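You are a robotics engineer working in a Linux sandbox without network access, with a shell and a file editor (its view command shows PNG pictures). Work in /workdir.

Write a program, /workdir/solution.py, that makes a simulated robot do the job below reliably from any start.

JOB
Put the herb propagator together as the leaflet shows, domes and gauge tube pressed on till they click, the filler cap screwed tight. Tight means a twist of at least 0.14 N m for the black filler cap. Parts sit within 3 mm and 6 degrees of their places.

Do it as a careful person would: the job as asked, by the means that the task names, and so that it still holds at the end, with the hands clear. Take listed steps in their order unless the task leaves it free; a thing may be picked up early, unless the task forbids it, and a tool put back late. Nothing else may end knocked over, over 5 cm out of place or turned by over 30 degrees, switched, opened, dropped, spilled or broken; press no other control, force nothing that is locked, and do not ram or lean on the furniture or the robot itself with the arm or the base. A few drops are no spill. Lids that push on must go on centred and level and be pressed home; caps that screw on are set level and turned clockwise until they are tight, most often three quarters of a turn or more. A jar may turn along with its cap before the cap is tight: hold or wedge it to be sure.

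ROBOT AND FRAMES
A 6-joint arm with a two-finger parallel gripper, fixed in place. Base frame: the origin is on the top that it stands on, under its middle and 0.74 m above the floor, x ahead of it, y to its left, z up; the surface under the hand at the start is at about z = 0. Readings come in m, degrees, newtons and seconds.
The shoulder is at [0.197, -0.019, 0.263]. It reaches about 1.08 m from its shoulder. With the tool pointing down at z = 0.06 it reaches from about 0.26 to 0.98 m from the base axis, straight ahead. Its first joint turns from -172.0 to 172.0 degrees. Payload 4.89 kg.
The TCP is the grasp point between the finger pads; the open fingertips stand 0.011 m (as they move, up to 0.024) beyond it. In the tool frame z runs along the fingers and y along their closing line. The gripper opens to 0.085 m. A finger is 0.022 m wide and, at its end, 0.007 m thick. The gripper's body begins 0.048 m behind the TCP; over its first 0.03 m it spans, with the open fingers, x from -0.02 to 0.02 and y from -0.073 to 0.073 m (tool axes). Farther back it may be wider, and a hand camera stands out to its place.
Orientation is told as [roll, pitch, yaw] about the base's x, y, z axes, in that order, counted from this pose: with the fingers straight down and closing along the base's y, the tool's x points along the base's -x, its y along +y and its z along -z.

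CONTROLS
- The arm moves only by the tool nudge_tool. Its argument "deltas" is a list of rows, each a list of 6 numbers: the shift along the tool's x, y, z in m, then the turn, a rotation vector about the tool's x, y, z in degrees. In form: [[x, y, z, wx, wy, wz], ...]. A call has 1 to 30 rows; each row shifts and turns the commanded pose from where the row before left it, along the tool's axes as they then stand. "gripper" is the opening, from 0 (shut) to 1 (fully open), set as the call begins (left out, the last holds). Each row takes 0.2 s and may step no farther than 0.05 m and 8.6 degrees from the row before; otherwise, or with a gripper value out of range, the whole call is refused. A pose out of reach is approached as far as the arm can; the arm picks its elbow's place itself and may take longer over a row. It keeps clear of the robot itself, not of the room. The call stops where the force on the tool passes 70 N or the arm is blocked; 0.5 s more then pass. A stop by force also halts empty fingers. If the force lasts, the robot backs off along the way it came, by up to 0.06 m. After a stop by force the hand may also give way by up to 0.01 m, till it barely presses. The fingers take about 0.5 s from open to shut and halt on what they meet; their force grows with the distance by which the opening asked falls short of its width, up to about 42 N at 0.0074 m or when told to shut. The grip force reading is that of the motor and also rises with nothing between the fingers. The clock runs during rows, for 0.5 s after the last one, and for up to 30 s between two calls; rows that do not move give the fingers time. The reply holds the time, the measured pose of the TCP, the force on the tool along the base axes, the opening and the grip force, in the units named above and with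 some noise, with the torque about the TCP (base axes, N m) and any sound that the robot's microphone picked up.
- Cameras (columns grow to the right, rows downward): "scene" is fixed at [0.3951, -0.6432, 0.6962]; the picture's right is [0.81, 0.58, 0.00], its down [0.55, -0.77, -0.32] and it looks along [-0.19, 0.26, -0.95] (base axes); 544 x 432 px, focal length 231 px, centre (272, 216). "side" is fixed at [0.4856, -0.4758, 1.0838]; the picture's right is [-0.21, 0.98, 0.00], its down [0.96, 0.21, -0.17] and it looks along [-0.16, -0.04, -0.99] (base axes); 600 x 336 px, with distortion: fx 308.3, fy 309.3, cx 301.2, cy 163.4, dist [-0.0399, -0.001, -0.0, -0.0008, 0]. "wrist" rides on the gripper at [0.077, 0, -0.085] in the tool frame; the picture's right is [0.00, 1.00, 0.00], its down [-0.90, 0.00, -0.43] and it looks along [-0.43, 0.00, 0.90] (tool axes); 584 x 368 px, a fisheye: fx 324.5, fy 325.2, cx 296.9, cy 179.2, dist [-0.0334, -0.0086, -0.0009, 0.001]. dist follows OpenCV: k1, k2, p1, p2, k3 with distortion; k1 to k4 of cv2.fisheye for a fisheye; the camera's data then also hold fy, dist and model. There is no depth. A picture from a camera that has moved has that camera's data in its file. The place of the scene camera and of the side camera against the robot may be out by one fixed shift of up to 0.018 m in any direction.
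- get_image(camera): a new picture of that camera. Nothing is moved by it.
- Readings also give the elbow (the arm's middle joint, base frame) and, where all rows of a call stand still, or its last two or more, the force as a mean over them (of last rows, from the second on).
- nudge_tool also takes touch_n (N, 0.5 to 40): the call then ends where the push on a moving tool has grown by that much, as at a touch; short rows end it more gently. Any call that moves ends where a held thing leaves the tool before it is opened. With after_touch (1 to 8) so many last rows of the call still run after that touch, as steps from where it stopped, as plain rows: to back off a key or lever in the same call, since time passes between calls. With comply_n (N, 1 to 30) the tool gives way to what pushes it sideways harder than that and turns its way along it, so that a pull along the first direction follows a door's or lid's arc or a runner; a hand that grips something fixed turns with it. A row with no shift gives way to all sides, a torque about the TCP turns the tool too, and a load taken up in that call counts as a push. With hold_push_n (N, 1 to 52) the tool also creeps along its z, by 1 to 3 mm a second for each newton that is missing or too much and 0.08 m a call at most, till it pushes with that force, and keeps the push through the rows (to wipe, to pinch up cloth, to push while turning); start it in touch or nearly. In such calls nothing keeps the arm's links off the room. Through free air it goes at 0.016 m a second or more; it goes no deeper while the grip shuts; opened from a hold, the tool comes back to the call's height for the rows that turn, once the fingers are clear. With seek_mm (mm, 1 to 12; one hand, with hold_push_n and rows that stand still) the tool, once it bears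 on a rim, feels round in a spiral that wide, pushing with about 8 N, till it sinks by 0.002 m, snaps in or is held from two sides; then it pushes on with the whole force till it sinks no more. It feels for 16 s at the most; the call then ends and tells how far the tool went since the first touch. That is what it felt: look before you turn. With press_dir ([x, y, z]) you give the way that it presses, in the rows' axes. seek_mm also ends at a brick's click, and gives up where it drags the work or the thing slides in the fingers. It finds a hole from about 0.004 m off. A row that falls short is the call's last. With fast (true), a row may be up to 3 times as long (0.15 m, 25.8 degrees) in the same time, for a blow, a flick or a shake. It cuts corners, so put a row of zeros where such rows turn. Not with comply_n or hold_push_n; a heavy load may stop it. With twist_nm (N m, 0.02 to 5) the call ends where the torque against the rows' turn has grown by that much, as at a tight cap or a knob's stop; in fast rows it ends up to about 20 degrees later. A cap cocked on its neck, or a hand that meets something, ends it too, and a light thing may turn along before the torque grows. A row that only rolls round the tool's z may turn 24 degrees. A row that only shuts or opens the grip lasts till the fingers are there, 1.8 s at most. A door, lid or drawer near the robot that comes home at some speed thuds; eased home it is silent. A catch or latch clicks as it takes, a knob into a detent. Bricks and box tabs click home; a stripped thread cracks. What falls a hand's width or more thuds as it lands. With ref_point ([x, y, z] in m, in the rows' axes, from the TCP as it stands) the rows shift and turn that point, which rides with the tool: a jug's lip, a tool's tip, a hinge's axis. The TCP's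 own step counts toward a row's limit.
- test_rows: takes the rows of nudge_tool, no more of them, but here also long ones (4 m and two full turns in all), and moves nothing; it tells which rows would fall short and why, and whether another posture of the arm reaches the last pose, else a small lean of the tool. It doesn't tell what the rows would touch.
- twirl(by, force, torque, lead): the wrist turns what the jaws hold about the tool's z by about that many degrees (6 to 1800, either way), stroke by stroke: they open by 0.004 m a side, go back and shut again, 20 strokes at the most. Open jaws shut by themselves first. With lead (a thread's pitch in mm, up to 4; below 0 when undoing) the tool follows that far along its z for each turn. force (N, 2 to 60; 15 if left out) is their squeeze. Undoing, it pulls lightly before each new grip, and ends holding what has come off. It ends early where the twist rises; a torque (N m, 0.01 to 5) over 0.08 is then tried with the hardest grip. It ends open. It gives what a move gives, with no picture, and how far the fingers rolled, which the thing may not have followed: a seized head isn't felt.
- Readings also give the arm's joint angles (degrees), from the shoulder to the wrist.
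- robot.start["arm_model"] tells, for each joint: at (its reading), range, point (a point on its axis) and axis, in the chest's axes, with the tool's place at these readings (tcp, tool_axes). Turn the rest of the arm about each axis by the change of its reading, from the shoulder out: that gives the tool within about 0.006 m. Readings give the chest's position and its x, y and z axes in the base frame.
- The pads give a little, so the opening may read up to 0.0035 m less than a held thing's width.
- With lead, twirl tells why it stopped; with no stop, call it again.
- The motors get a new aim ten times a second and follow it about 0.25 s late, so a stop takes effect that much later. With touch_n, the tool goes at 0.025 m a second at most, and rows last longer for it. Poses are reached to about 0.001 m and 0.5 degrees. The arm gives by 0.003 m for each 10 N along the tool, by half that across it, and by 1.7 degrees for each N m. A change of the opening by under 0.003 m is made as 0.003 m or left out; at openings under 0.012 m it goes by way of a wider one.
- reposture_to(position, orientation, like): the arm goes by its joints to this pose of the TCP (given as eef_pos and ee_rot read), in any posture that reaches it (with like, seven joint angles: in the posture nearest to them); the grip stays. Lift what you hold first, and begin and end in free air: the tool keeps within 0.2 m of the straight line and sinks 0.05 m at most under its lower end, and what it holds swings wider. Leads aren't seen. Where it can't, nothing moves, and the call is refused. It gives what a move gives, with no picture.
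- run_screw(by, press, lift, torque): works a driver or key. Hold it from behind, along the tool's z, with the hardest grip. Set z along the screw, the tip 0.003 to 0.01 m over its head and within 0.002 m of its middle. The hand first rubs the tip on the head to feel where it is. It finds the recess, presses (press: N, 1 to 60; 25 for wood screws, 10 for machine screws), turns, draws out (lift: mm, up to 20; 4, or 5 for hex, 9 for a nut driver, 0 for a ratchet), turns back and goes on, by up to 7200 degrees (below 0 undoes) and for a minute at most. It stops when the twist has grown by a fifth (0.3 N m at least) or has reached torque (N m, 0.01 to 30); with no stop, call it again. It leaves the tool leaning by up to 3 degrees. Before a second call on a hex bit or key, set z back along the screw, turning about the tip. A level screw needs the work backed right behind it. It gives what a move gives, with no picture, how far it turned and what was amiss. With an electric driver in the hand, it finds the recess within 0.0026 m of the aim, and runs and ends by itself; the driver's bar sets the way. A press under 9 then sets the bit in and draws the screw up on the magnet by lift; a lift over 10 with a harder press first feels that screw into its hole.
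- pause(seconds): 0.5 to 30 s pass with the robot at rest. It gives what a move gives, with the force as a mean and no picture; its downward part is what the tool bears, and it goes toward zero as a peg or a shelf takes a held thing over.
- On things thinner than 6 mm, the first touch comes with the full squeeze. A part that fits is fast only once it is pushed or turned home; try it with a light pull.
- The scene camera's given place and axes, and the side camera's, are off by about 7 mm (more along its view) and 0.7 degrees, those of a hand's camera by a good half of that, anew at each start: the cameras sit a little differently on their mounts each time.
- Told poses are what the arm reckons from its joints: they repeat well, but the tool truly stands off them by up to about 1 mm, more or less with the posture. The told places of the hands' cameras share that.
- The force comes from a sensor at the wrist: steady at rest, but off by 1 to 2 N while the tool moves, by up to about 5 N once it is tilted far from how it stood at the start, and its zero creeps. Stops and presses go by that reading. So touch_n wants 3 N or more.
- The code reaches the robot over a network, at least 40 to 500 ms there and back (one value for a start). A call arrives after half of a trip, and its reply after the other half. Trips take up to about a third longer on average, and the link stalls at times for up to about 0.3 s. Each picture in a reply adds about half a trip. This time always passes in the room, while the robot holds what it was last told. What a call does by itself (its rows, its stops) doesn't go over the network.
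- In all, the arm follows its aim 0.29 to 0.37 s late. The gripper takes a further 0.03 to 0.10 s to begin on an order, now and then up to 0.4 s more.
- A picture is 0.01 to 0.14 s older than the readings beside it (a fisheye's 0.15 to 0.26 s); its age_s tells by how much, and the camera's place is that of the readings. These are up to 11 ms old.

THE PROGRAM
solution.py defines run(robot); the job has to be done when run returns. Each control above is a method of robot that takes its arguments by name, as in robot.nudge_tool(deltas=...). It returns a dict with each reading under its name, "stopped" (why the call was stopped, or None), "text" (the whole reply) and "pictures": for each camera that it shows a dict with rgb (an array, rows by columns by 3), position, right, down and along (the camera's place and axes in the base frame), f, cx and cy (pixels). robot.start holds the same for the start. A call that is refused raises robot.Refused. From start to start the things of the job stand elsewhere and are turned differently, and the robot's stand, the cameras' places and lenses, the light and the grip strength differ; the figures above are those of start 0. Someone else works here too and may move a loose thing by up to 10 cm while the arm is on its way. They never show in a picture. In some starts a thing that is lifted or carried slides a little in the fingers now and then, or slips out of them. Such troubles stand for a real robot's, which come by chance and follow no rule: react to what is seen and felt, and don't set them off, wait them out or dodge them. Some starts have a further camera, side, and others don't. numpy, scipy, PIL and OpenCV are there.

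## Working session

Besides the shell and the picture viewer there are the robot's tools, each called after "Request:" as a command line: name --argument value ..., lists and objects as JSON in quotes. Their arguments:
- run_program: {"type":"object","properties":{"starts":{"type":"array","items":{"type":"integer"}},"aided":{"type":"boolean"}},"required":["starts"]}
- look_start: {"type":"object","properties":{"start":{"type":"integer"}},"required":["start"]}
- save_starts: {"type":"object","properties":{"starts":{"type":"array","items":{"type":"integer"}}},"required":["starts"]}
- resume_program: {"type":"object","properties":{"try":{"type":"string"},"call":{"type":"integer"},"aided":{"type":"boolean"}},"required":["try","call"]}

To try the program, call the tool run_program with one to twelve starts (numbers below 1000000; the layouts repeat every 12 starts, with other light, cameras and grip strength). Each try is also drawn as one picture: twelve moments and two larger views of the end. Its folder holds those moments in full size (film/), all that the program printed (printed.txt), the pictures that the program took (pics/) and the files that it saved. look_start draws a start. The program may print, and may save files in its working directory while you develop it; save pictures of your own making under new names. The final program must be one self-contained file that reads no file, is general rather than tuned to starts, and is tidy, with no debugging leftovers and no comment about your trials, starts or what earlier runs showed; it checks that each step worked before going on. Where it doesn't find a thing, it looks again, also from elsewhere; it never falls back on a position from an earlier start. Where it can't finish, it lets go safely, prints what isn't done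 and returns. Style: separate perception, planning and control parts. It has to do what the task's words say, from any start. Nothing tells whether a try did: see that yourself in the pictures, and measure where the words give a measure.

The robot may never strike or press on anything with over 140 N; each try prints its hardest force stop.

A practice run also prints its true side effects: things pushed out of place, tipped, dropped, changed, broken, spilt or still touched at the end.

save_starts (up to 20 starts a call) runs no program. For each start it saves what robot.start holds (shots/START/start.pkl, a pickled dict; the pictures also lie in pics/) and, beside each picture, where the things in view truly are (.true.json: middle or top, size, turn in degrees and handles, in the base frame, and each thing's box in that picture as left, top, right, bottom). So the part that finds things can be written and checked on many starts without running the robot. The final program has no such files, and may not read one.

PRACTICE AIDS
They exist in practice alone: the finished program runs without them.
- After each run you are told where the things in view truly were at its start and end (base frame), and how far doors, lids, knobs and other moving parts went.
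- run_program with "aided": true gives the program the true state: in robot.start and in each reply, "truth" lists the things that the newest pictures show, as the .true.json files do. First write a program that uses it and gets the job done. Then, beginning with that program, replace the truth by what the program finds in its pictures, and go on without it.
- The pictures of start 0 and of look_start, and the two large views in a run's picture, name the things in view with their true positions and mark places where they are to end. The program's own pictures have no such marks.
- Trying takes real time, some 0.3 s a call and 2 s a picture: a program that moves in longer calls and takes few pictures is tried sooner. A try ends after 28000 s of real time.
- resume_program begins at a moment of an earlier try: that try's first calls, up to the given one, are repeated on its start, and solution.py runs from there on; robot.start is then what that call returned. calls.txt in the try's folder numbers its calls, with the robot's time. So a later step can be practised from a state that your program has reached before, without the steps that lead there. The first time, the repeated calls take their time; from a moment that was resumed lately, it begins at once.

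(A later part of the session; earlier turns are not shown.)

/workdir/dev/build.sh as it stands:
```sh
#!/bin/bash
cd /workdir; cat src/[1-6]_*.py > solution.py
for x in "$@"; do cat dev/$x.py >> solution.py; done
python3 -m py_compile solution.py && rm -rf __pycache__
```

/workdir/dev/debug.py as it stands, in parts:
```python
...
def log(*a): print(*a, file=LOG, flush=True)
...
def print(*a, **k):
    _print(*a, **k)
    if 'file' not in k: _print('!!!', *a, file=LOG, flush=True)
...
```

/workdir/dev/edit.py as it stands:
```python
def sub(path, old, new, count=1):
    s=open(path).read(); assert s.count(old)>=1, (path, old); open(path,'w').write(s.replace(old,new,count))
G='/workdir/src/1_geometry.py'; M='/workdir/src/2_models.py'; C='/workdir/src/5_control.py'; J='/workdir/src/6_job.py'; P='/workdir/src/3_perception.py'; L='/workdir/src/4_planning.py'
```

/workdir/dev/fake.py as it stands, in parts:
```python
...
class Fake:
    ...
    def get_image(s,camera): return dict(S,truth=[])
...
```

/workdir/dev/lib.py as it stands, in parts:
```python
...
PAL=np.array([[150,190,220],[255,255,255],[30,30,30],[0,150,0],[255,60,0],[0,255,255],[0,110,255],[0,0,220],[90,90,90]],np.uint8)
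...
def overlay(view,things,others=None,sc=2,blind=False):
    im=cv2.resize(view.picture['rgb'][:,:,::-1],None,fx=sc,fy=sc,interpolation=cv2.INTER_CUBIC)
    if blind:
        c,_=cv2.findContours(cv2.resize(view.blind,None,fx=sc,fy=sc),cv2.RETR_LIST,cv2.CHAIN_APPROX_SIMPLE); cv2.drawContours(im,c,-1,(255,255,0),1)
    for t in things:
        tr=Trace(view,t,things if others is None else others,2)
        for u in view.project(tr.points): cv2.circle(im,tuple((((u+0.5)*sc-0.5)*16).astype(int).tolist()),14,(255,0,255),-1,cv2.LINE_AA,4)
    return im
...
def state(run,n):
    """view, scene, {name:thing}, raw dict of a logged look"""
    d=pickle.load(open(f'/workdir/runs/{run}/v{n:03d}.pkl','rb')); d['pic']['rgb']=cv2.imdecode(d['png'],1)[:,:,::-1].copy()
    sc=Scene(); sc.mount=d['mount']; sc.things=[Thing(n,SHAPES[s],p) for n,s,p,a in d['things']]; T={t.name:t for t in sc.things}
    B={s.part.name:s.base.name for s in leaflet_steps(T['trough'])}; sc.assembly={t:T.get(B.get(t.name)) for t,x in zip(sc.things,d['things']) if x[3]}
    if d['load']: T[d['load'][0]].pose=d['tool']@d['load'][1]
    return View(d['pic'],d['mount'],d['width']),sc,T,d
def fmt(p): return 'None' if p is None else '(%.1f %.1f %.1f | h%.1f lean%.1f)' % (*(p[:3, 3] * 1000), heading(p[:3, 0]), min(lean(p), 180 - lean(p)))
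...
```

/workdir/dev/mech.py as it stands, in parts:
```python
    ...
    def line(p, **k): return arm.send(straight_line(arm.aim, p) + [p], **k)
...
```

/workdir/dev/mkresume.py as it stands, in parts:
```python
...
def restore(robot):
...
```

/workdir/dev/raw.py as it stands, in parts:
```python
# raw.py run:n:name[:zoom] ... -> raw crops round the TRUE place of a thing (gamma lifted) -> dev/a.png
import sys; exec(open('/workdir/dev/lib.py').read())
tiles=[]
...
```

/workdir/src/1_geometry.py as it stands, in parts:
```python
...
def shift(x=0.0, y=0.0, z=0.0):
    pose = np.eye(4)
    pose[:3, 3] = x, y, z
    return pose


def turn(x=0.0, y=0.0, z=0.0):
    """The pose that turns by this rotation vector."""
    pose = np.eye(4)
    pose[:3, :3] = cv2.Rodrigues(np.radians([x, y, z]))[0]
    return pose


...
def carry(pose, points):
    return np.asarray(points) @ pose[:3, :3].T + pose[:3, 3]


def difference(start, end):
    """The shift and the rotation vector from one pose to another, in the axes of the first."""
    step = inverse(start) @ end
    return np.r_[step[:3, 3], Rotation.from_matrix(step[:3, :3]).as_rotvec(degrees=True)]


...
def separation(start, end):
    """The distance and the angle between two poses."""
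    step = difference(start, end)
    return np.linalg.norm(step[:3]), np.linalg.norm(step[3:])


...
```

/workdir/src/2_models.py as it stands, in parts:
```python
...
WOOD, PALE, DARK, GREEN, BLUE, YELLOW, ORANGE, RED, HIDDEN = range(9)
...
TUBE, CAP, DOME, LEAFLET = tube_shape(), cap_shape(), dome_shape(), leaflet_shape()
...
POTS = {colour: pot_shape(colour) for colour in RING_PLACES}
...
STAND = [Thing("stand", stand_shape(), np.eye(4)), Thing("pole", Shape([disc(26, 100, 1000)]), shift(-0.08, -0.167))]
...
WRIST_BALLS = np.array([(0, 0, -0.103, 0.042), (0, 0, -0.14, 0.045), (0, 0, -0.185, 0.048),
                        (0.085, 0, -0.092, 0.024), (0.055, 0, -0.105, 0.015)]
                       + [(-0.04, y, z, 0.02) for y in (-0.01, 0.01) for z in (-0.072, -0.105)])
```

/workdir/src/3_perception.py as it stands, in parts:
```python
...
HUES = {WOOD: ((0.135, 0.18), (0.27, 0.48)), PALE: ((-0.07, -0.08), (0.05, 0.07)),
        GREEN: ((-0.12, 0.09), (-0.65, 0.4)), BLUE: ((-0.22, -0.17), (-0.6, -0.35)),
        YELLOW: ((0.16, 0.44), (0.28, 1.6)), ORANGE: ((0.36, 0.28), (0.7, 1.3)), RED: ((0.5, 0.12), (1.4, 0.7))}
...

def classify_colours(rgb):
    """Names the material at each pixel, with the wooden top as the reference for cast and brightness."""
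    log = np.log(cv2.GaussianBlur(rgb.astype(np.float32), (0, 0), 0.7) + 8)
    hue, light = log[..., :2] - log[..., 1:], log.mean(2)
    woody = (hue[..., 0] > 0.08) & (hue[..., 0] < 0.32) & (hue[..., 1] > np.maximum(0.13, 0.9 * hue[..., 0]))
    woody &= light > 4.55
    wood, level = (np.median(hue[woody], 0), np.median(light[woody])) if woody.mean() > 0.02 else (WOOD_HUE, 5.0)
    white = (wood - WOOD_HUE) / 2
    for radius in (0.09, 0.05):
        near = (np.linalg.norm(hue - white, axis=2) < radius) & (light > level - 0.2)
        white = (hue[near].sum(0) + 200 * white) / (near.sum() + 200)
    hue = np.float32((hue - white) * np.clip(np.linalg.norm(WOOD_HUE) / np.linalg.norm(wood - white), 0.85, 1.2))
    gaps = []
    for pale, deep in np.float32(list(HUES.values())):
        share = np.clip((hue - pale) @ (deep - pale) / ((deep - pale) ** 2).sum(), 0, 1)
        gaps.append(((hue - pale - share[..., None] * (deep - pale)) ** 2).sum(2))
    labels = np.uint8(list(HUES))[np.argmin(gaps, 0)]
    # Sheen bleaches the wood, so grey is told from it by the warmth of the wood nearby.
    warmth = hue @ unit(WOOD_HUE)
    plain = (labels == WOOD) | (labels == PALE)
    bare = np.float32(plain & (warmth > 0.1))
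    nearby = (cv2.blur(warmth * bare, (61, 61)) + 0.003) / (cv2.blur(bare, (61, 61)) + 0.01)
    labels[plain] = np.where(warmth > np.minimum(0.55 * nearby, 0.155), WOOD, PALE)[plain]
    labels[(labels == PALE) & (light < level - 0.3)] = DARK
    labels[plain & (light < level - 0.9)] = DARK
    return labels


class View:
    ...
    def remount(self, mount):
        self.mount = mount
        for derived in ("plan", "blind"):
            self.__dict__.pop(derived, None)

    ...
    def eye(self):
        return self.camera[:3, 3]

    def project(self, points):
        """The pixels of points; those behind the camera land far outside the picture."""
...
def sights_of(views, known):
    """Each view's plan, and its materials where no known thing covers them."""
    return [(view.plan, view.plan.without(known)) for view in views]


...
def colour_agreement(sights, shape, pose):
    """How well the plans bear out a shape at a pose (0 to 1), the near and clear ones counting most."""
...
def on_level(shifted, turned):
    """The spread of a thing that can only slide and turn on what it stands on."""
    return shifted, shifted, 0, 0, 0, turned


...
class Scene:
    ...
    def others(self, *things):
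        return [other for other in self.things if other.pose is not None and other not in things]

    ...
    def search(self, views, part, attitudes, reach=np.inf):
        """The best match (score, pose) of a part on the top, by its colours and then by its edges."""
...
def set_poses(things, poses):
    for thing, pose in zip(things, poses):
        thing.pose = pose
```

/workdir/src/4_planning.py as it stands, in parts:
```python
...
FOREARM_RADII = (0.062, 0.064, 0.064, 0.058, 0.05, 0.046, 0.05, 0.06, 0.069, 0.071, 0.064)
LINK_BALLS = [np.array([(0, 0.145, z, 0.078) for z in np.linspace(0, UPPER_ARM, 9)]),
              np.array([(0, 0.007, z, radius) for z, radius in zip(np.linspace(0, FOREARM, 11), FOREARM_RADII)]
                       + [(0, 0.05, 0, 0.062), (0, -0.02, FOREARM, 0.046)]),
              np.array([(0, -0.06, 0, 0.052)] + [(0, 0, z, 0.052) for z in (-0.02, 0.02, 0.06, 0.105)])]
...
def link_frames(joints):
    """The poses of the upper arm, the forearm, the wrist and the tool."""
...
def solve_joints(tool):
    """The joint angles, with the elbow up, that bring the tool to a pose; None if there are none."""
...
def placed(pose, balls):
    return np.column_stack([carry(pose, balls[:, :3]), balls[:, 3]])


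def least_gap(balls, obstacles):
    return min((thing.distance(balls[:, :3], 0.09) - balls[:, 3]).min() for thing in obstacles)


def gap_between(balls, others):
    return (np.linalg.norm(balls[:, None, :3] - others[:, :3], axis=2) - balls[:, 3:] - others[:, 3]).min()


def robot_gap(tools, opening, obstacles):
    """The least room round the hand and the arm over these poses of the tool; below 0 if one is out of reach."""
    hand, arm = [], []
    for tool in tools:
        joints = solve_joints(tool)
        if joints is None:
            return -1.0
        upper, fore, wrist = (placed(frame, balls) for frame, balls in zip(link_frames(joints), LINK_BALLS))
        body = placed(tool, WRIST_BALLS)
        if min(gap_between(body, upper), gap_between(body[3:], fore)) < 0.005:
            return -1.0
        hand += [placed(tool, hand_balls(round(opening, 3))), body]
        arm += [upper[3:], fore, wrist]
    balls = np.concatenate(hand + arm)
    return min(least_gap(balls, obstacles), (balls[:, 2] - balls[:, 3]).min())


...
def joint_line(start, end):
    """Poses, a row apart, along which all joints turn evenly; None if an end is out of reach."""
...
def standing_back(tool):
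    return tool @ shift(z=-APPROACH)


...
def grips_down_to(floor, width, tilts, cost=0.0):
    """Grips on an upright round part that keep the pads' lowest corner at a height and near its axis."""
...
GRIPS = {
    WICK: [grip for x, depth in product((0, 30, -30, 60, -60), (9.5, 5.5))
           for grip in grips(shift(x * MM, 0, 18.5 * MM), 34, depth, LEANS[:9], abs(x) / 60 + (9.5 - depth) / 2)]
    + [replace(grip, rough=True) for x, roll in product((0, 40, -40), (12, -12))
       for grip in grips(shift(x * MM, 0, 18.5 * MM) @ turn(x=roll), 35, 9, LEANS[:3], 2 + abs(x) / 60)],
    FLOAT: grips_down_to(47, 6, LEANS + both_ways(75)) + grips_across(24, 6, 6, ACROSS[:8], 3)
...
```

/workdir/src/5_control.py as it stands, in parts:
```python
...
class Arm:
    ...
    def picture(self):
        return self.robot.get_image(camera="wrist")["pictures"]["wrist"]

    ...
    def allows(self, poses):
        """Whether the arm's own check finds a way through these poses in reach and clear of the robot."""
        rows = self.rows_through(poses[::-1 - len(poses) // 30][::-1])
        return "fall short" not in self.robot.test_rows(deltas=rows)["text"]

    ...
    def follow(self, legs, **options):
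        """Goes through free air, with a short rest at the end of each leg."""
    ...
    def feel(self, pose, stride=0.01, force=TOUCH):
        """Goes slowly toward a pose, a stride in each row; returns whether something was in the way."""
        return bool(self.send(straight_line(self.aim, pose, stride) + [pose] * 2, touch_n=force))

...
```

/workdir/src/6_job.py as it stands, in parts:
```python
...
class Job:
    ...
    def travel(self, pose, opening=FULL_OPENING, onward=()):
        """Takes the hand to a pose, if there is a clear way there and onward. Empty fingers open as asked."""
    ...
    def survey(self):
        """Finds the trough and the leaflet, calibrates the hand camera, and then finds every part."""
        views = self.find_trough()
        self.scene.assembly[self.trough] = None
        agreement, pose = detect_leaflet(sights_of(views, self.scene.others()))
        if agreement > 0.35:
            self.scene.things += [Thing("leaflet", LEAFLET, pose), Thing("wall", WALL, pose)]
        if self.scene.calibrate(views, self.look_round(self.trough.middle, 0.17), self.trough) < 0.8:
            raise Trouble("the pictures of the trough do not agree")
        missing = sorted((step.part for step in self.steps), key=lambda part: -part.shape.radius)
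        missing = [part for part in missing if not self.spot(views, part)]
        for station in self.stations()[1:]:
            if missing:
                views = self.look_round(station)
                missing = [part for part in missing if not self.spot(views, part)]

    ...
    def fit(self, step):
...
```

```bash
cd /workdir && cat dev/mkresume.py; echo ----; cat dev/state.py | cut -c1-200; echo ----; cat dev/exp.py; echo; sed -n '424,432p' runs/032_start68/calls.txt
```

```text
# mkresume.py run look  -> dev/state.py : embeds the logged state; defines restore(robot)->Job
import sys,pickle,base64,zlib
d=pickle.load(open(f'/workdir/runs/{sys.argv[1]}/v{int(sys.argv[2]):03d}.pkl','rb')); d={k:d[k] for k in('things','mount','load','width')}
open('/workdir/dev/state.py','w').write(f'''
import base64
STATE=pickle.loads(base64.b64decode({base64.b64encode(pickle.dumps(d))!r}))
def restore(robot):
    job=Job(robot); job.scene.mount=STATE['mount']; T={{t.name:t for t in job.scene.things}}
    for n,s,p,a in STATE['things']:
        if n not in T: T[n]=Thing(n,SHAPES[s]); job.scene.things.append(T[n])
        T[n].pose=p
        if a: job.scene.assembly[T[n]]={{s.part.name:s.base for s in job.steps}}.get(n)
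    if STATE['load']: job.load=Load(T[STATE['load'][0]],STATE['load'][1],STATE['width']); DBG['grasped']=job.load.in_tool
    job.T=T; job.S={{s.part.name:s for s in job.steps}}
    return job
''')
----

import base64
STATE=pickle.loads(base64.b64decode(b'gASV+QsAAAAAAAB9lCiMBnRoaW5nc5RdlCgojAVzdGFuZJRoA4wWbnVtcHkuX2NvcmUubXVsdGlhcnJheZSMDF9yZWNvbnN0cnVjdJSTlIwFbnVtcHmUjAduZGFycmF5lJOUSwCFlEMBYpSHlFKUKEsBSwRLBIaUaA
def restore(robot):
    job=Job(robot); job.scene.mount=STATE['mount']; T={t.name:t for t in job.scene.things}
    for n,s,p,a in STATE['things']:
        if n not in T: T[n]=Thing(n,SHAPES[s]); job.scene.things.append(T[n])
        T[n].pose=p
        if a: job.scene.assembly[T[n]]={s.part.name:s.base for s in job.steps}.get(n)
    if STATE['load']: job.load=Load(T[STATE['load'][0]],STATE['load'][1],STATE['width']); DBG['grasped']=job.load.in_tool
    job.T=T; job.S={s.part.name:s for s in job.steps}
    return job
----
def run(robot):
    job=restore(robot); arm=job.arm; home=arm.aim.copy()
    def show(tag):
        r=arm.reply; log(tag,'w%.1f'%(1000*arm.width),'ff',r['finger_force'],'F',r['contact_force'],'z%.1f'%(1000*arm.pose[2,3]),r['stopped'],'t%.1f'%r['t'])
    for dz in (3,2,1,-1,-2,-3,-4,-5):
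        arm.move(shift(z=dz*MM)@home); show('at %d'%dz)
        arm.set_fingers(0.038); arm.set_fingers(0); show('  shut'); arm.set_fingers(0.052)
    arm.move(standing_back(home))
    tr=job.trough
    for x,y,w in ((0,0,0.034),(40,0,0.034),(-70,0,0.034),(0,0,0.042),(0,0,0.052),(0,0,0.015)):
        t=tr.pose@shift(x*MM,y*MM,0.075)@TOOL_DOWN
        if solve_joints(t) is None or abs(solve_joints(t)[5])>100: t=t@turn(z=180)
        if x==0 and w==0.034: job.travel(shift(z=.06)@t,w)
        arm.set_fingers(w); arm.move(t); arm.move(shift(z=-.03)@t); arm.feel(shift(z=-0.055)@t,0.0008,3)
        log('rim',x,w,'tip z %.1f'%(1000*(arm.pose[2,3]-fingertip(w)))); arm.move(t)
    t=tr.pose@shift(0,0.1,0.075)@TOOL_DOWN

424 894.5 s test_rows
425 897.8 s nudge_tool
426 899.4 s nudge_tool
427 899.7 s get_image
428 906.3 s nudge_tool
429 906.7 s test_rows
430 908.5 s nudge_tool
431 908.9 s get_image
432 915.4 s nudge_tool
```

```bash
cd /workdir && python3 dev/mkresume.py 032_start68 95 && cat > dev/exp.py <<'EOF'
def run(robot):
    job=restore(robot); arm=job.arm; p=job.T['dome of the blue pot']; seen=set()
    for t in (45,52,60,68,75,82,-52,-60,-68):
        g=grips_down_to(52.5,14,[t])[0]
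        for a in range(0,360,4):
            tool=p.pose@turn(z=a)@g.pose; j=solve_joints(tool)
            if j is None: continue
            upper,fore,wrist=(placed(f,b) for f,b in zip(link_frames(j),LINK_BALLS)); body=placed(tool,WRIST_BALLS)
            own=min(gap_between(body,upper),gap_between(body[3:],fore)); pole=min(least_gap(b,[STAND[1]]) for b in (fore,upper[3:],wrist,body))
            if own<-.04 or pole<-.03: continue
            rows=[difference(a_,b_).tolist() for a_,b_ in ((arm.aim,standing_back(tool)),(standing_back(tool),tool))]
            text=robot.test_rows(deltas=rows)['text']
            ok='fall short' not in text
            log(t,a,'own%.0f pole%.0f'%(1e3*own,1e3*pole),j.round(),'OK' if ok else text[:260])
EOF
dev/build.sh debug state exp
```

```text
(no output)
```

Request:
resume_program --try "032_start68" --call 426

```text
start 68: the program ran to its end; ended at 938 s after 106 calls; force stops 0; side effects: none; picture: runs/033_start68/film.png
truly, at the start (base frame, m): green herb trough middle [0.215, -0.536, 0.035], turned 136.0 degrees; felt wick bar middle [0.36, -0.844, 0.009], turned 98.0 degrees; red float middle [0.198, -0.279, 0.034], turned 39.0 degrees; cream pot deck middle [0.102, -0.605, 0.01], turned 129.0 degrees; orange basil pot middle [0.415, -0.456, 0.033], turned -106.0 degrees; yellow thyme pot middle [0.415, -0.723, 0.033], turned -28.0 degrees; blue mint pot middle [0.499, -0.606, 0.033], turned 159.0 degrees; clear dome middle [-0.142, -0.274, 0.031], turned -43.0 degrees; clear dome middle [0.038, -0.346, 0.031], turned -152.0 degrees; clear dome middle [0.296, -0.39, 0.031], turned -135.0 degrees; clear gauge tube middle [-0.053, -0.461, 0.013], turned -92.0 degrees; black filler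 cap middle [-0.047, -0.316, 0.008], turned 166.0 degrees; herb propagator leaflet middle [-0.082, -0.678, 0.133], turned 132.0 degrees
truly, at the end (base frame, m): green herb trough middle [0.215, -0.536, 0.035], turned 136.0 degrees; felt wick bar middle [0.214, -0.536, 0.015], turned 136.0 degrees; red float middle [0.118, -0.442, 0.04], turned -5.0 degrees; cream pot deck middle [0.194, -0.516, 0.056], turned 136.0 degrees; orange basil pot middle [0.267, -0.585, 0.058], turned -135.0 degrees; yellow thyme pot middle [0.215, -0.536, 0.058], turned -42.0 degrees; blue mint pot middle [0.163, -0.486, 0.058], turned 130.0 degrees; clear dome middle [-0.142, -0.274, 0.031], turned -43.0 degrees; clear dome middle [0.267, -0.585, 0.103], turned -151.0 degrees; clear dome middle [0.215, -0.536, 0.103], turned -149.0 degrees; clear gauge tube middle [0.117, -0.442, 0.076], turned -101.0 degrees; black filler cap middle [0.316, -0.633, 0.065], turned 95.0 degrees; herb propagator leaflet middle [-0.082, -0.678, 0.133], turned 132.0 degrees
```

```bash
cd /workdir && grep -v OK runs/033_start68/log.txt | head -2; sed -e 's/\] .*[Rr]ows* \([0-9]\).*would meet.*/] MEET\1/' -e 's/\[ */[/' -e 's/\. */ /g' runs/033_start68/log.txt | cut -c1-75 | awk '{printf "%s %s %s %s %s %s | ", $1,$2,$3,$4,$5,$NF; if(NR%3==0) print ""}'
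```

```text
52 320 own-2 pole-30 [-116.   28.  139.  150.  140.  -68.] would fall short: row 2 (row 2: the arm would meet the robot's body; short by 0.061 m and 0.0 degrees; no clear posture reaches the last pose from here; it does with the tool turned by [10.0, 11.0, 0.0] degrees about the base axes)
52 324 own3 pole-28 [-115.   29.  141.  157.  141.  -73.] would fall short: row 2 (row 2: the arm would meet the robot's body; short by 0.053 m and 0.0 degrees; no clear posture reaches the last pose from here; it does with the tool turned by [9.0, 12.0, 0.0] degrees about the base axes)
52 320 own-2 pole-30 [-116 MEET2 | 52 324 own3 pole-28 [-115 MEET2 | 52 328 own10 pole-26 [-115 MEET2 | 
52 332 own17 pole-25 [-115 MEET2 | 52 336 own26 pole-30 [-115 MEET2 | 60 304 own-17 pole-28 [-116 MEET2 | 
60 308 own-20 pole-25 [-115 MEET2 | 60 312 own-21 pole-22 [-114 MEET2 | 60 316 own-20 pole-18 [-114 MEET2 | 
60 320 own-17 pole-15 [-113 MEET2 | 60 324 own-11 pole-12 [-112 MEET2 | 60 328 own-4 pole-8 [-112 MEET2 | 
60 332 own4 pole-7 [-111 MEET2 | 60 336 own14 pole-12 [-111 MEET2 | 60 340 own18 pole-19 [-111 MEET2 | 
60 344 own22 pole-22 [-111 MEET2 | 60 348 own25 pole-22 [-112 MEET2 | 60 352 own22 pole-24 [-112 MEET2 | 
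60 356 own20 pole-26 [-113 MEET2 | 68 0 own-10 pole-18 [-111 MEET1 | 68 284 own9 pole-20 [-121 MEET1 | 
68 288 own2 pole-19 [-119 MEET1 | 68 292 own-4 pole-17 [-118 MEET1 | 68 296 own-10 pole-15 [-117 MEET2 | 
68 300 own-17 pole-13 [-116 MEET2 | 68 304 own-22 pole-11 [-115 MEET2 | 68 308 own-27 pole-9 [-113 OK | 
68 312 own-31 pole-6 [-112 OK | 68 316 own-32 pole-3 [-112 OK | 68 320 own-31 pole1 [-111 OK | 
68 324 own-26 pole5 [-110 OK | 68 328 own-19 pole11 [-109 OK | 68 332 own-9 pole10 [-109 OK | 
68 336 own2 pole3 [-109 OK | 68 340 own5 pole-6 [-108 MEET2 | 68 344 own9 pole-11 [-108 MEET2 | 
68 348 own4 pole-13 [-109 MEET2 | 68 352 own2 pole-13 [-109 MEET1 | 68 356 own-5 pole-15 [-110 MEET1 | 
75 280 own18 pole3 [-121 MEET1 | 75 284 own12 pole4 [-120 MEET1 | 75 288 own5 pole4 [-119 MEET1 | 
75 292 own-1 pole5 [-117 OK | 75 296 own-8 pole6 [-116 OK | 75 300 own-15 pole7 [-115 OK | 
75 304 own-22 pole8 [-113 OK | 75 308 own-28 pole10 [-112 OK | 75 312 own-34 pole12 [-111 OK | 
75 316 own-39 pole14 [-110 OK | 75 328 own-34 pole25 [-108 OK | 75 332 own-23 pole26 [-107 OK | 
75 336 own-10 pole15 [-107 MEET2 | 75 340 own-5 pole4 [-107 MEET2 | 75 344 own-5 pole-3 [-107 MEET2 | 
75 348 own-9 pole-6 [-107 MEET2 | 75 352 own-19 pole-4 [-107 MEET2 | 75 356 own-26 pole-8 [-108 MEET1 | 
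82 280 own16 pole26 [-121 MEET1 | 82 284 own12 pole27 [-119 MEET1 | 82 288 own7 pole27 [-118 OK | 
82 292 own3 pole28 [-117 OK | 82 296 own-2 pole28 [-115 OK | 82 300 own-9 pole29 [-114 OK | 
82 304 own-16 pole30 [-113 OK | 82 308 own-23 pole31 [-112 OK | 82 312 own-31 pole32 [-111 OK | 
82 316 own-38 pole33 [-110 OK | -52 140 own14 pole-30 [-116 MEET2 | -52 144 own15 pole-28 [-115 MEET2 | 
-52 148 own16 pole-26 [-115 MEET2 | -52 152 own18 pole-25 [-115 MEET2 | -52 156 own21 pole-30 [-115 MEET2 | 
-60 124 own16 pole-28 [-116 MEET2 | -60 128 own12 pole-25 [-115 MEET2 | -60 132 own9 pole-22 [-114 MEET2 | 
-60 136 own6 pole-18 [-114 MEET2 | -60 140 own4 pole-15 [-113 MEET2 | -60 144 own4 pole-12 [-112 MEET2 | 
-60 148 own4 pole-8 [-112 MEET2 | -60 152 own6 pole-7 [-111 MEET2 | -60 156 own10 pole-12 [-111 MEET2 | 
-60 160 own14 pole-19 [-111 MEET2 | -60 164 own17 pole-22 [-111 MEET2 | -60 168 own15 pole-22 [-112 MEET2 | 
-60 172 own14 pole-24 [-112 MEET2 | -60 176 own11 pole-26 [-113 MEET2 | -68 104 own28 pole-20 [-121 MEET2 | 
-68 108 own24 pole-19 [-119 MEET2 | -68 112 own20 pole-17 [-118 MEET2 | -68 116 own16 pole-15 [-117 MEET2 | 
-68 120 own13 pole-13 [-116 MEET2 | -68 124 own9 pole-11 [-115 MEET2 | -68 128 own7 pole-9 [-113 OK | 
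-68 132 own3 pole-6 [-112 OK | -68 136 own-1 pole-3 [-112 OK | -68 140 own-4 pole1 [-111 OK | 
-68 144 own-5 pole5 [-110 OK | -68 148 own-6 pole11 [-109 OK | -68 152 own-4 pole10 [-109 OK | 
-68 156 own-0 pole3 [-109 OK | -68 160 own6 pole-6 [-108 MEET1 | -68 164 own3 pole-11 [-108 MEET1 | 
-68 168 own0 pole-13 [-109 MEET1 | -68 172 own-7 pole-13 [-109 MEET1 | -68 176 own-14 pole-15 [-110 MEET1 | 
-68 180 own-17 pole-18 [-111 MEET1 | 
```

```bash
cd /workdir && cat > dev/exp.py <<'EOF'
def run(robot):
    job=restore(robot); arm=job.arm
    def own(tool):
        upper,fore,wrist=(placed(f,b) for f,b in zip(link_frames(solve_joints(tool)),LINK_BALLS)); body=placed(tool,WRIST_BALLS)
        return min(gap_between(body,upper),gap_between(body[3:],fore))
    for k,(pitch,roll) in enumerate(((92,-20),(120,-35),(150,-55),(120,140))):
        j=np.array([-50,5,100,pitch,120,roll],float)
        if not job.travel(link_frames(j)[-1],0.03): log('no way'); continue
        for sway in range(122,164,2):
            j[4]=sway; tool=link_frames(j)[-1]
            if not arm.allows([tool]): log('refused',sway); break
            hit=arm.feel(tool,0.004,3)
            log(pitch,roll,sway,'own%.0f'%(1e3*own(tool)),arm.reply['contact_force'],arm.reply['ft_torque'],'err%.1f'%(1e3*separation(arm.pose,tool)[0]),hit)
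            if hit: break
        if k==0: robot.get_image(camera='scene')
        j[4]=120; arm.follow([joint_line(arm.aim,link_frames(j)[-1])])
EOF
dev/build.sh debug state exp
```

```text
(no output)
```

Request:
resume_program --try "032_start68" --call 426

```text
start 68: the program ran to its end; ended at 1130 s after 182 calls; force stops 0; side effects: none; picture: runs/034_start68/film.png
truly, at the start (base frame, m): green herb trough middle [0.215, -0.536, 0.035], turned 136.0 degrees; felt wick bar middle [0.36, -0.844, 0.009], turned 98.0 degrees; red float middle [0.198, -0.279, 0.034], turned 39.0 degrees; cream pot deck middle [0.102, -0.605, 0.01], turned 129.0 degrees; orange basil pot middle [0.415, -0.456, 0.033], turned -106.0 degrees; yellow thyme pot middle [0.415, -0.723, 0.033], turned -28.0 degrees; blue mint pot middle [0.499, -0.606, 0.033], turned 159.0 degrees; clear dome middle [-0.142, -0.274, 0.031], turned -43.0 degrees; clear dome middle [0.038, -0.346, 0.031], turned -152.0 degrees; clear dome middle [0.296, -0.39, 0.031], turned -135.0 degrees; clear gauge tube middle [-0.053, -0.461, 0.013], turned -92.0 degrees; black filler cap middle [-0.047, -0.316, 0.008], turned 166.0 degrees; herb propagator leaflet middle [-0.082, -0.678, 0.133], turned 132.0 degrees
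truly, at the end (base frame, m): green herb trough middle [0.215, -0.536, 0.035], turned 136.0 degrees; cream pot deck middle [0.194, -0.516, 0.056], turned 136.0 degrees; orange basil pot middle [0.267, -0.585, 0.058], turned -135.0 degrees; yellow thyme pot middle [0.215, -0.536, 0.058], turned -42.0 degrees; blue mint pot middle [0.163, -0.486, 0.058], turned 130.0 degrees; clear dome middle [-0.142, -0.274, 0.031], turned -43.0 degrees; clear dome middle [0.267, -0.585, 0.103], turned -151.0 degrees; clear dome middle [0.215, -0.536, 0.103], turned -149.0 degrees; clear gauge tube middle [0.117, -0.442, 0.076], turned -101.0 degrees; black filler cap middle [0.316, -0.633, 0.065], turned 95.0 degrees
```

```bash
cd /workdir && awk '{k=$1" "$2; if(k!=p){printf "\n%s: ",k; p=k}; printf "%s/%s%s ",$3,$4,($NF=="True"?"HIT":"")}' runs/034_start68/log.txt; echo; grep -B1 "True\|stop\|refus" runs/034_start68/log.txt | head; ls runs/034_start68/pics | tail -2; ls runs/034_start68/film | head -3
```

```text
92 -20: 122/own28 124/own24 126/own19 128/own15 130/own11 132/own6 134/own2 136/own-2 138/own-7 140/own-11 142/own-15 144/own-19 146/own-23 148/own-28 150/own-32 152/own-35 154/own-39 156/own-43 158/own-46 160/own-49 162/own-51 
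120 -35: 122/own18 124/own14 126/own10 128/own5 130/own1 132/own-3 134/own-7 136/own-11 138/own-15 140/own-19 142/own-23 144/own-26 146/own-30 148/own-33 150/own-36 152/own-38 154/own-41 156/own-42 158/own-44 160/own-45 162/own-45 
150 -55: 122/own16 124/own13 126/own9 128/own5 130/own2 132/own-2 134/own-5 136/own-8 138/own-11 140/own-14 142/own-16 144/own-18 146/own-20 148/own-22 150/own-23 152/own-24 154/own-24 156/own-24 158/own-24 160/own-23 162/own-22 
120 140: 122/own43 124/own40 126/own36 128/own33 130/own30 132/own26 134/own23 136/own20 138/own17 140/own14 142/own11 144/own7 146/own4 148/own1 150/own-2 152/own-5 154/own-7 156/own-10 158/own-12 160/own-14 162/own-16 
525_scene.json
525_scene.png
00_898s.png
01_946s.png
02_946s.png
```

```bash
cd /workdir && cat > /tmp/e.py <<'EOF'
from edit import *
sub(L, '''        if min(gap_between(body, upper), gap_between(body[3:], fore)) < 0.005:
''', '''        if min(gap_between(body, upper), gap_between(body[3:], fore) + FOREARM_PADDING) < 0:
''')
sub(L, '''LINK_BALLS = [''', '''FOREARM_PADDING = 0.02              # by so much these balls are wider than the forearm's tube
LINK_BALLS = [''')
EOF
PYTHONPATH=dev python3 /tmp/e.py; cat > /tmp/a.py <<'EOF'
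exec(open('dev/lib.py').read())
ims=[]
for n in (65,67):
    v,sc,T,d=state('032_start61',n); p=T['yellow pot']
    p.pose=shift(.5909,-.0376,.0171)@turn(z=85.8)@turn(y=75.4)
    s=sc.fit([v],[p],on_level(.002,2),shift(*p.middle),(6,3)); sights=sights_of([v],sc.others(p))
    print(s,colour_agreement(sights,p.shape,p.pose))
    im=overlay(v,[p],sc.others(),3); lab=cv2.resize(PAL[classify_colours(v.picture['rgb'])],None,fx=3,fy=3,interpolation=0)
    c=(v.project(p.middle)*3).astype(int); x,y=np.clip(c-(240,240),0,(584*3-480,368*3-480)); ims.append(np.vstack([im[y:y+480,x:x+480],lab[y:y+480,x:x+480]]))
cv2.imwrite('dev/a.png',np.hstack(ims))
EOF
python3 /tmp/a.py
```

```text
0.8333333333333334 0.3390105813324232
0.9083333333333333 0.27692630586567485
```

View /workdir/dev/a.png

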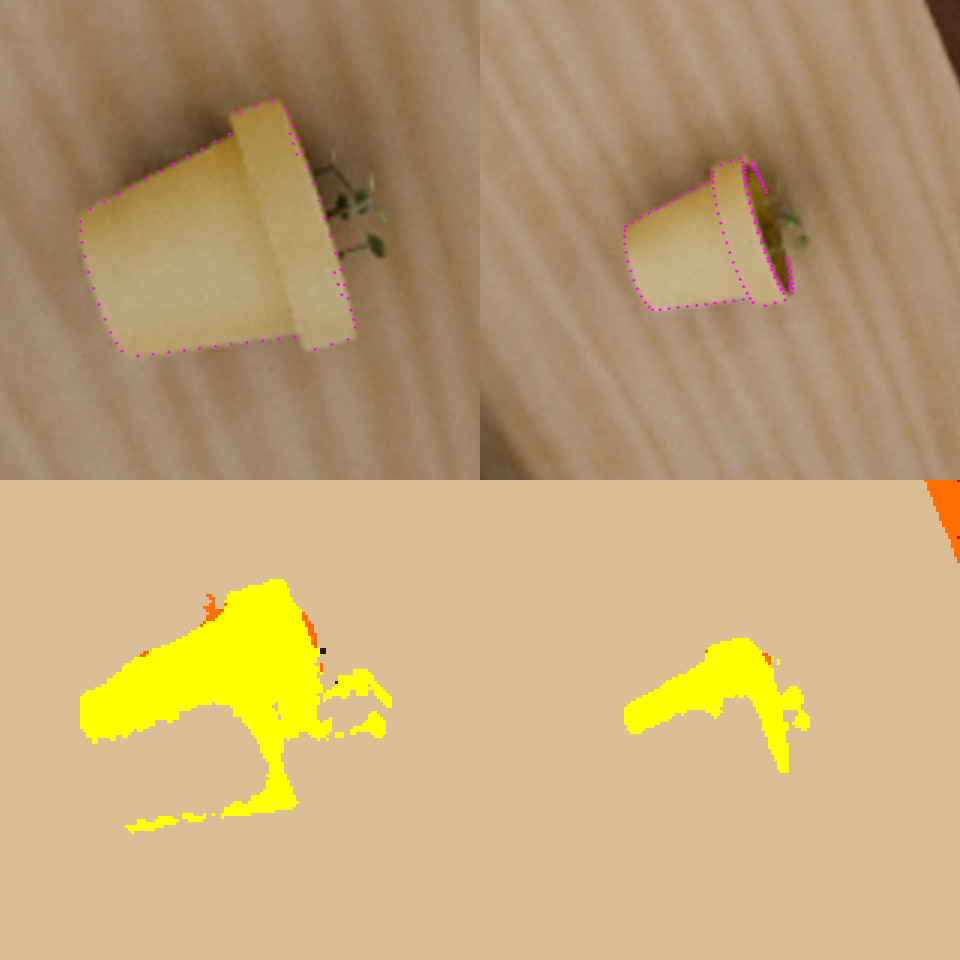

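```bash
cd /workdir && cat > /tmp/a.py <<'EOF'
exec(open('dev/lib.py').read())
import inspect
src=open('src/3_perception.py').read(); src=src[src.index('def classify_colours'):src.index('    gaps = []')].replace('classify_colours','hue_of')+'    return hue, light-level\n'; exec(src)
def hull(v,solid,pose,er):
    m=np.zeros((v.height,v.width),np.uint8); cv2.fillConvexPoly(m,cv2.convexHull(v.project(carry(pose,solid.corners)).clip(-2000,2000).astype(np.int32)),1); return (cv2.erode(m,np.ones((er,er)))>0)&(v.blind==0)
def plot(H,img,col):
    for h in H: 
        x,y=int((h[0]+.05)*1200),int(700-h[1]*700)
        if 0<=x<540 and 0<=y<700: img[y,x]=col
tiles=[]
for run,ns in (('032_start61',(65,67,69)),):
    img=np.full((700,540,3),255,np.uint8)
    for n in ns:
        v,sc,T,d=state(run,n); pose=shift(.5909,-.0376,.0171)@turn(z=85.8)@turn(y=75.4); hue,l=hue_of(v.picture['rgb'])
        m=hull(v,POTS[YELLOW].solids[0],pose,5); lab=classify_colours(v.picture['rgb']); big=cv2.dilate(np.uint8(m),np.ones((41,41)))==0
        plot(hue[(lab==WOOD)&big][::3],img,(60,90,150)); plot(hue[m],img,(0,190,0))
    tiles.append(img)
img=np.full((700,540,3),255,np.uint8); Y=[]
for run in sorted(glob.glob('runs/03[02]*')):
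    for n in (1,3,6,9):
        v,sc,T,d=state(run[5:],n); hue,l=hue_of(v.picture['rgb']); lab=classify_colours(v.picture['rgb'])
        w=cv2.erode(np.uint8(lab==WOOD),np.ones((7,7)))>0; plot(hue[w][::7],img,(60,90,150))
tiles.append(img)
for im in tiles:
    for k,(a,b) in HUES.items(): cv2.line(im,(int((a[0]+.05)*1200),int(700-a[1]*700)),(int((b[0]+.05)*1200),int(700-b[1]*700)),(0,0,255),1)
    for t in (0,.1,.2,.3): cv2.putText(im,str(t),(int((t+.05)*1200),695),0,.4,(0,0,0))
    for t in (.2,.4,.6,.8): cv2.putText(im,str(t),(0,int(700-t*700)),0,.4,(0,0,0))
cv2.imwrite('dev/a.png',np.hstack(tiles))
EOF
python3 /tmp/a.py
```

```text
(no output)
```

View /workdir/dev/a.png

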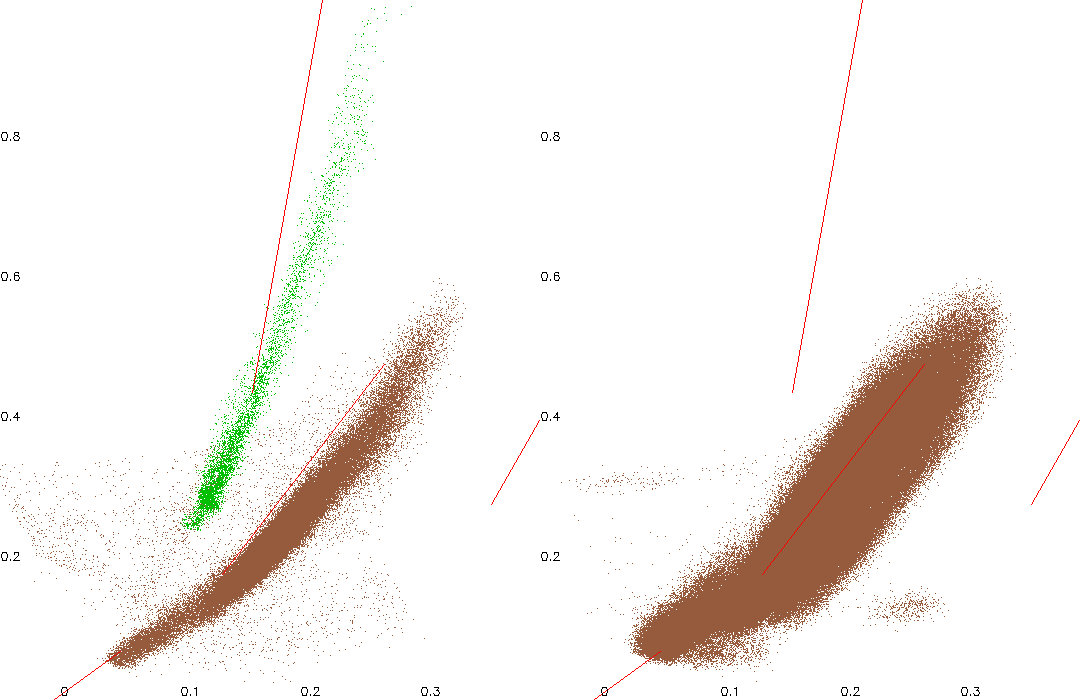

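```bash
cd /workdir && cat > dev/surv2.py <<'EOF'
# surv2.py runs... : replays the survey search on the logged first views; prints least true score / greatest false score
import sys; exec(open('/workdir/dev/lib.py').read())
for run in sys.argv[1:]:
    run=run.split('/')[-1]; L=open(f'/workdir/runs/{run}/log.txt').read().split('\n'); k=next(i for i,l in enumerate(L) if 'calibrate' in l)
    ns=[int(l.split()[1]) for l in L[:k] if l.startswith('  look')][-8:-4]
    n1=next(int(l.split()[1]) for l in L[k:] if l.startswith('  look') and any(x.startswith('==') for x in L[k:L.index(l)]))
    _,sc,T,d=state(run,n1); views=[state(run,n)[0] for n in ns]; [v.remount(sc.mount) for v in views]
    parts=sorted((t for t in sc.things if t.shape in GRIPS),key=lambda p:-p.shape.radius); known={p:p.pose for p in parts}; set_poses(parts,[None]*len(parts)); out=''
    for p in parts:
        s,pose=sc.search(views,p,[np.eye(4)]+(p.shape.rests if p.shape is TUBE else []))
        e=9 if pose is None else min(np.linalg.norm(carry(pose,p.shape.middle)-carry(k,p.shape.middle)) for q,k in known.items() if q.shape is p.shape and k is not None)
        out+=' %s%.2f%s'%(p.name[:2],s,'' if e<.008 else '!'); p.pose=pose if s>.55 else None
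    print(run,out)
EOF
python3 dev/surv2.py runs/030*; PYTHONPATH=dev python3 -c "
from edit import *
sub(P,'YELLOW: ((0.16, 0.44), (0.28, 1.6))','YELLOW: ((0.1, 0.31), (0.3, 1.6))')"; echo; python3 dev/surv2.py runs/030*; cat > /tmp/a.py <<'EOF'
exec(open('dev/lib.py').read())
for n in (65,66,67,68):
    v,sc,T,d=state('032_start61',n); p=T['yellow pot']
    print([('%.2f'%r[0],fmt(r[1])) for a in [np.eye(4)]+p.shape.rests for r in [sc.search([v],p,[a],.3)]])
EOF
python3 /tmp/a.py
```

```text
030_start48  po0.66 wi0.81 do0.96 do0.95 do0.86 or0.80 ye0.73 bl0.72 fl0.93 ga0.94 fi0.83
030_start49  po0.67 wi0.74 do0.96 do0.96 do0.94 or0.78 ye0.71 bl0.75 fl0.94 ga0.94 fi0.90
030_start50  po0.68 wi0.80 do0.93 do0.92 do0.92 or0.75 ye0.78 bl0.73 fl0.86 ga0.88 fi0.85
030_start51  po0.75 wi0.85 do0.95 do0.95 do0.91 or0.75 ye0.75 bl0.72 fl0.89 ga0.78 fi0.89
030_start52  po0.64 wi0.76 do0.96 do0.95 do0.87 or0.73 ye0.72 bl0.70 fl0.93 ga0.92 fi0.80
030_start53  po0.64 wi0.81 do0.96 do0.95 do0.89 or0.72 ye0.60 bl0.73 fl0.80 ga0.84 fi0.79
030_start54  po0.65 wi0.77 do0.96 do0.94 do0.93 or0.73 ye0.72 bl0.74 fl0.84 ga0.81 fi0.73
030_start55  po0.64 wi0.85 do0.95 do0.94 do0.87 or0.67 ye0.68 bl0.78 fl0.90 ga0.87 fi0.86
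030_start56  po0.59 wi0.76 do0.94 do0.92 do0.90 or0.70 ye0.67 bl0.73 fl0.88 ga0.91 fi0.80
030_start57  po0.66 wi0.84 do0.95 do0.93 do0.93 or0.74 ye0.71 bl0.77 fl0.94 ga0.88 fi0.82
030_start58  po0.73 wi0.87 do0.93 do0.89 do0.87 or0.73 ye0.75 bl0.74 fl0.88 ga0.84 fi0.89
030_start59  po0.69 wi0.88 do0.95 do0.94 do0.90 or0.76 ye0.53 bl0.74 fl0.92 ga0.90 fi0.90

030_start48  po0.68 wi0.81 do0.96 do0.95 do0.86 or0.79 ye0.72 bl0.72 fl0.93 ga0.94 fi0.83
030_start49  po0.69 wi0.74 do0.96 do0.95 do0.94 or0.77 ye0.74 bl0.75 fl0.94 ga0.94 fi0.90
030_start50  po0.69 wi0.80 do0.93 do0.92 do0.92 or0.74 ye0.76 bl0.73 fl0.86 ga0.88 fi0.85
030_start51  po0.77 wi0.85 do0.95 do0.95 do0.91 or0.74 ye0.76 bl0.72 fl0.89 ga0.78 fi0.89
030_start52  po0.65 wi0.76 do0.96 do0.95 do0.86 or0.71 ye0.69 bl0.69 fl0.93 ga0.92 fi0.80
030_start53  po0.65 wi0.81 do0.95 do0.95 do0.89 or0.71 ye0.61 bl0.73 fl0.80 ga0.84 fi0.79
030_start54  po0.66 wi0.77 do0.96 do0.94 do0.93 or0.72 ye0.74 bl0.74 fl0.84 ga0.81 fi0.73
030_start55  po0.65 wi0.85 do0.95 do0.93 do0.87 or0.65 ye0.66 bl0.78 fl0.90 ga0.87 fi0.86
030_start56  po0.60 wi0.76 do0.94 do0.92 do0.89 or0.68 ye0.66 bl0.72 fl0.88 ga0.91 fi0.80
030_start57  po0.68 wi0.84 do0.95 do0.93 do0.93 or0.74 ye0.73 bl0.77 fl0.94 ga0.88 fi0.82
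030_start58  po0.74 wi0.87 do0.93 do0.89 do0.86 or0.72 ye0.73 bl0.74 fl0.88 ga0.84 fi0.89
030_start59  po0.70 wi0.88 do0.95 do0.93 do0.89 or0.76 ye0.53 bl0.74 fl0.92 ga0.90 fi0.90
[('0.21', '(584.6 -14.2 0.0 | h-0.0 lean0.0)'), ('0.72', '(590.9 -37.6 17.1 | h85.8 lean75.4)'), ('0.51', '(575.0 -26.7 59.1 | h-127.8 lean34.0)')]
[('0.31', '(590.2 -17.0 0.0 | h0.0 lean0.0)'), ('0.69', '(591.0 -37.5 17.1 | h85.7 lean75.4)'), ('0.47', '(567.7 -11.3 59.1 | h-176.1 lean34.0)')]
[('0.25', '(585.4 -13.0 0.0 | h-0.0 lean0.0)'), ('0.67', '(591.0 -38.0 17.1 | h85.4 lean75.4)'), ('0.55', '(576.1 -21.2 59.1 | h-136.1 lean34.0)')]
[('0.32', '(591.4 -14.5 0.0 | h0.0 lean0.0)'), ('0.62', '(590.8 -37.7 17.1 | h85.7 lean75.4)'), ('0.52', '(597.0 -1.9 59.1 | h63.0 lean34.0)')]
```

```bash
cd /workdir && cat > dev/stat2.py <<'EOF'
import glob,re,sys,collections,numpy as np
R=collections.defaultdict(list); F=collections.defaultdict(list)
for f in sorted(sum([glob.glob(f'/workdir/runs/{r}_*/log.txt') for r in sys.argv[1:]],[])):
    n=0; started=False
    for l in open(f):
        if l.startswith('  look'): n=l.split()[1]
        started|=l.startswith('==')
        m=re.match(r'    search (.*?) ([\d.]+) \(.*err\[(\S+) (\S+) (\S+)\]',l)
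        if m:
            name='dome' if 'dome' in m[1] else m[1]; e=np.linalg.norm([float(m[i]) for i in (3,4,5)])
            (R if e<5 else F)[name].append((float(m[2]),f.split('/')[-2][1:].replace('_start','/')+':'+n+('' if started else 's')))
for k in R:
    print(k,len(R[k]),'med %.2f'%np.median([a for a,_ in R[k]]),' '.join('%.2f(%s)'%x for x in sorted(R[k])[:5]),'| false',' '.join('%.2f(%s)'%x for x in sorted(F[k])[-3:]))
EOF
python3 dev/stat2.py 024 027 029 030 031 032
```

```text
pot deck 86 med 0.71 0.59(30/56:8s) 0.61(27/43:8s) 0.62(24/47:8s) 0.63(31/11:8s) 0.63(32/64:8s) | false 
wick bar 92 med 0.77 0.47(24/42:9) 0.62(24/42:10) 0.63(30/56:9) 0.64(24/42:11) 0.66(24/44:9) | false 0.80(30/50:8s) 0.81(24/38:8s) 0.84(32/63:8s)
dome 254 med 0.92 0.49(29/9:300) 0.55(29/9:301) 0.70(29/10:154) 0.70(32/60:8s) 0.72(24/36:8s) | false 0.93(24/42:8s) 0.94(24/42:8s) 0.96(24/42:8s)
orange pot 85 med 0.78 0.64(27/25:8s) 0.67(30/55:8s) 0.67(31/10:8s) 0.68(29/10:8s) 0.68(30/55:50) | false 0.66(31/10:260) 0.71(24/42:8s) 0.72(32/63:8s)
yellow pot 104 med 0.72 0.49(32/61:76) 0.49(32/61:93) 0.50(32/61:118) 0.51(32/61:108) 0.51(32/61:94) | false 0.73(30/48:8s) 0.76(24/38:8s) 0.78(30/50:8s)
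blue pot 82 med 0.76 0.61(29/10:116) 0.68(30/56:64) 0.68(32/60:8s) 0.69(24/38:8s) 0.69(27/36:8s) | false 0.54(29/9:144) 0.55(29/9:192) 0.75(24/42:8s)
float 91 med 0.89 0.66(29/9:65) 0.70(29/9:30) 0.72(29/9:33) 0.72(29/9:34) 0.74(29/9:29) | false 0.76(29/10:25) 0.76(29/9:309) 0.89(24/42:8s)
gauge tube 112 med 0.90 0.78(30/51:8s) 0.78(31/9:8s) 0.79(27/39:8s) 0.80(27/41:34) 0.80(29/10:8s) | false 0.84(30/53:8s) 0.86(24/38:8s) 0.88(30/50:8s)
filler cap 103 med 0.86 0.42(27/25:56) 0.43(32/49:47) 0.43(32/68:44) 0.44(32/49:45) 0.45(31/11:71) | false 0.20(32/68:42) 0.86(24/42:8s)
```

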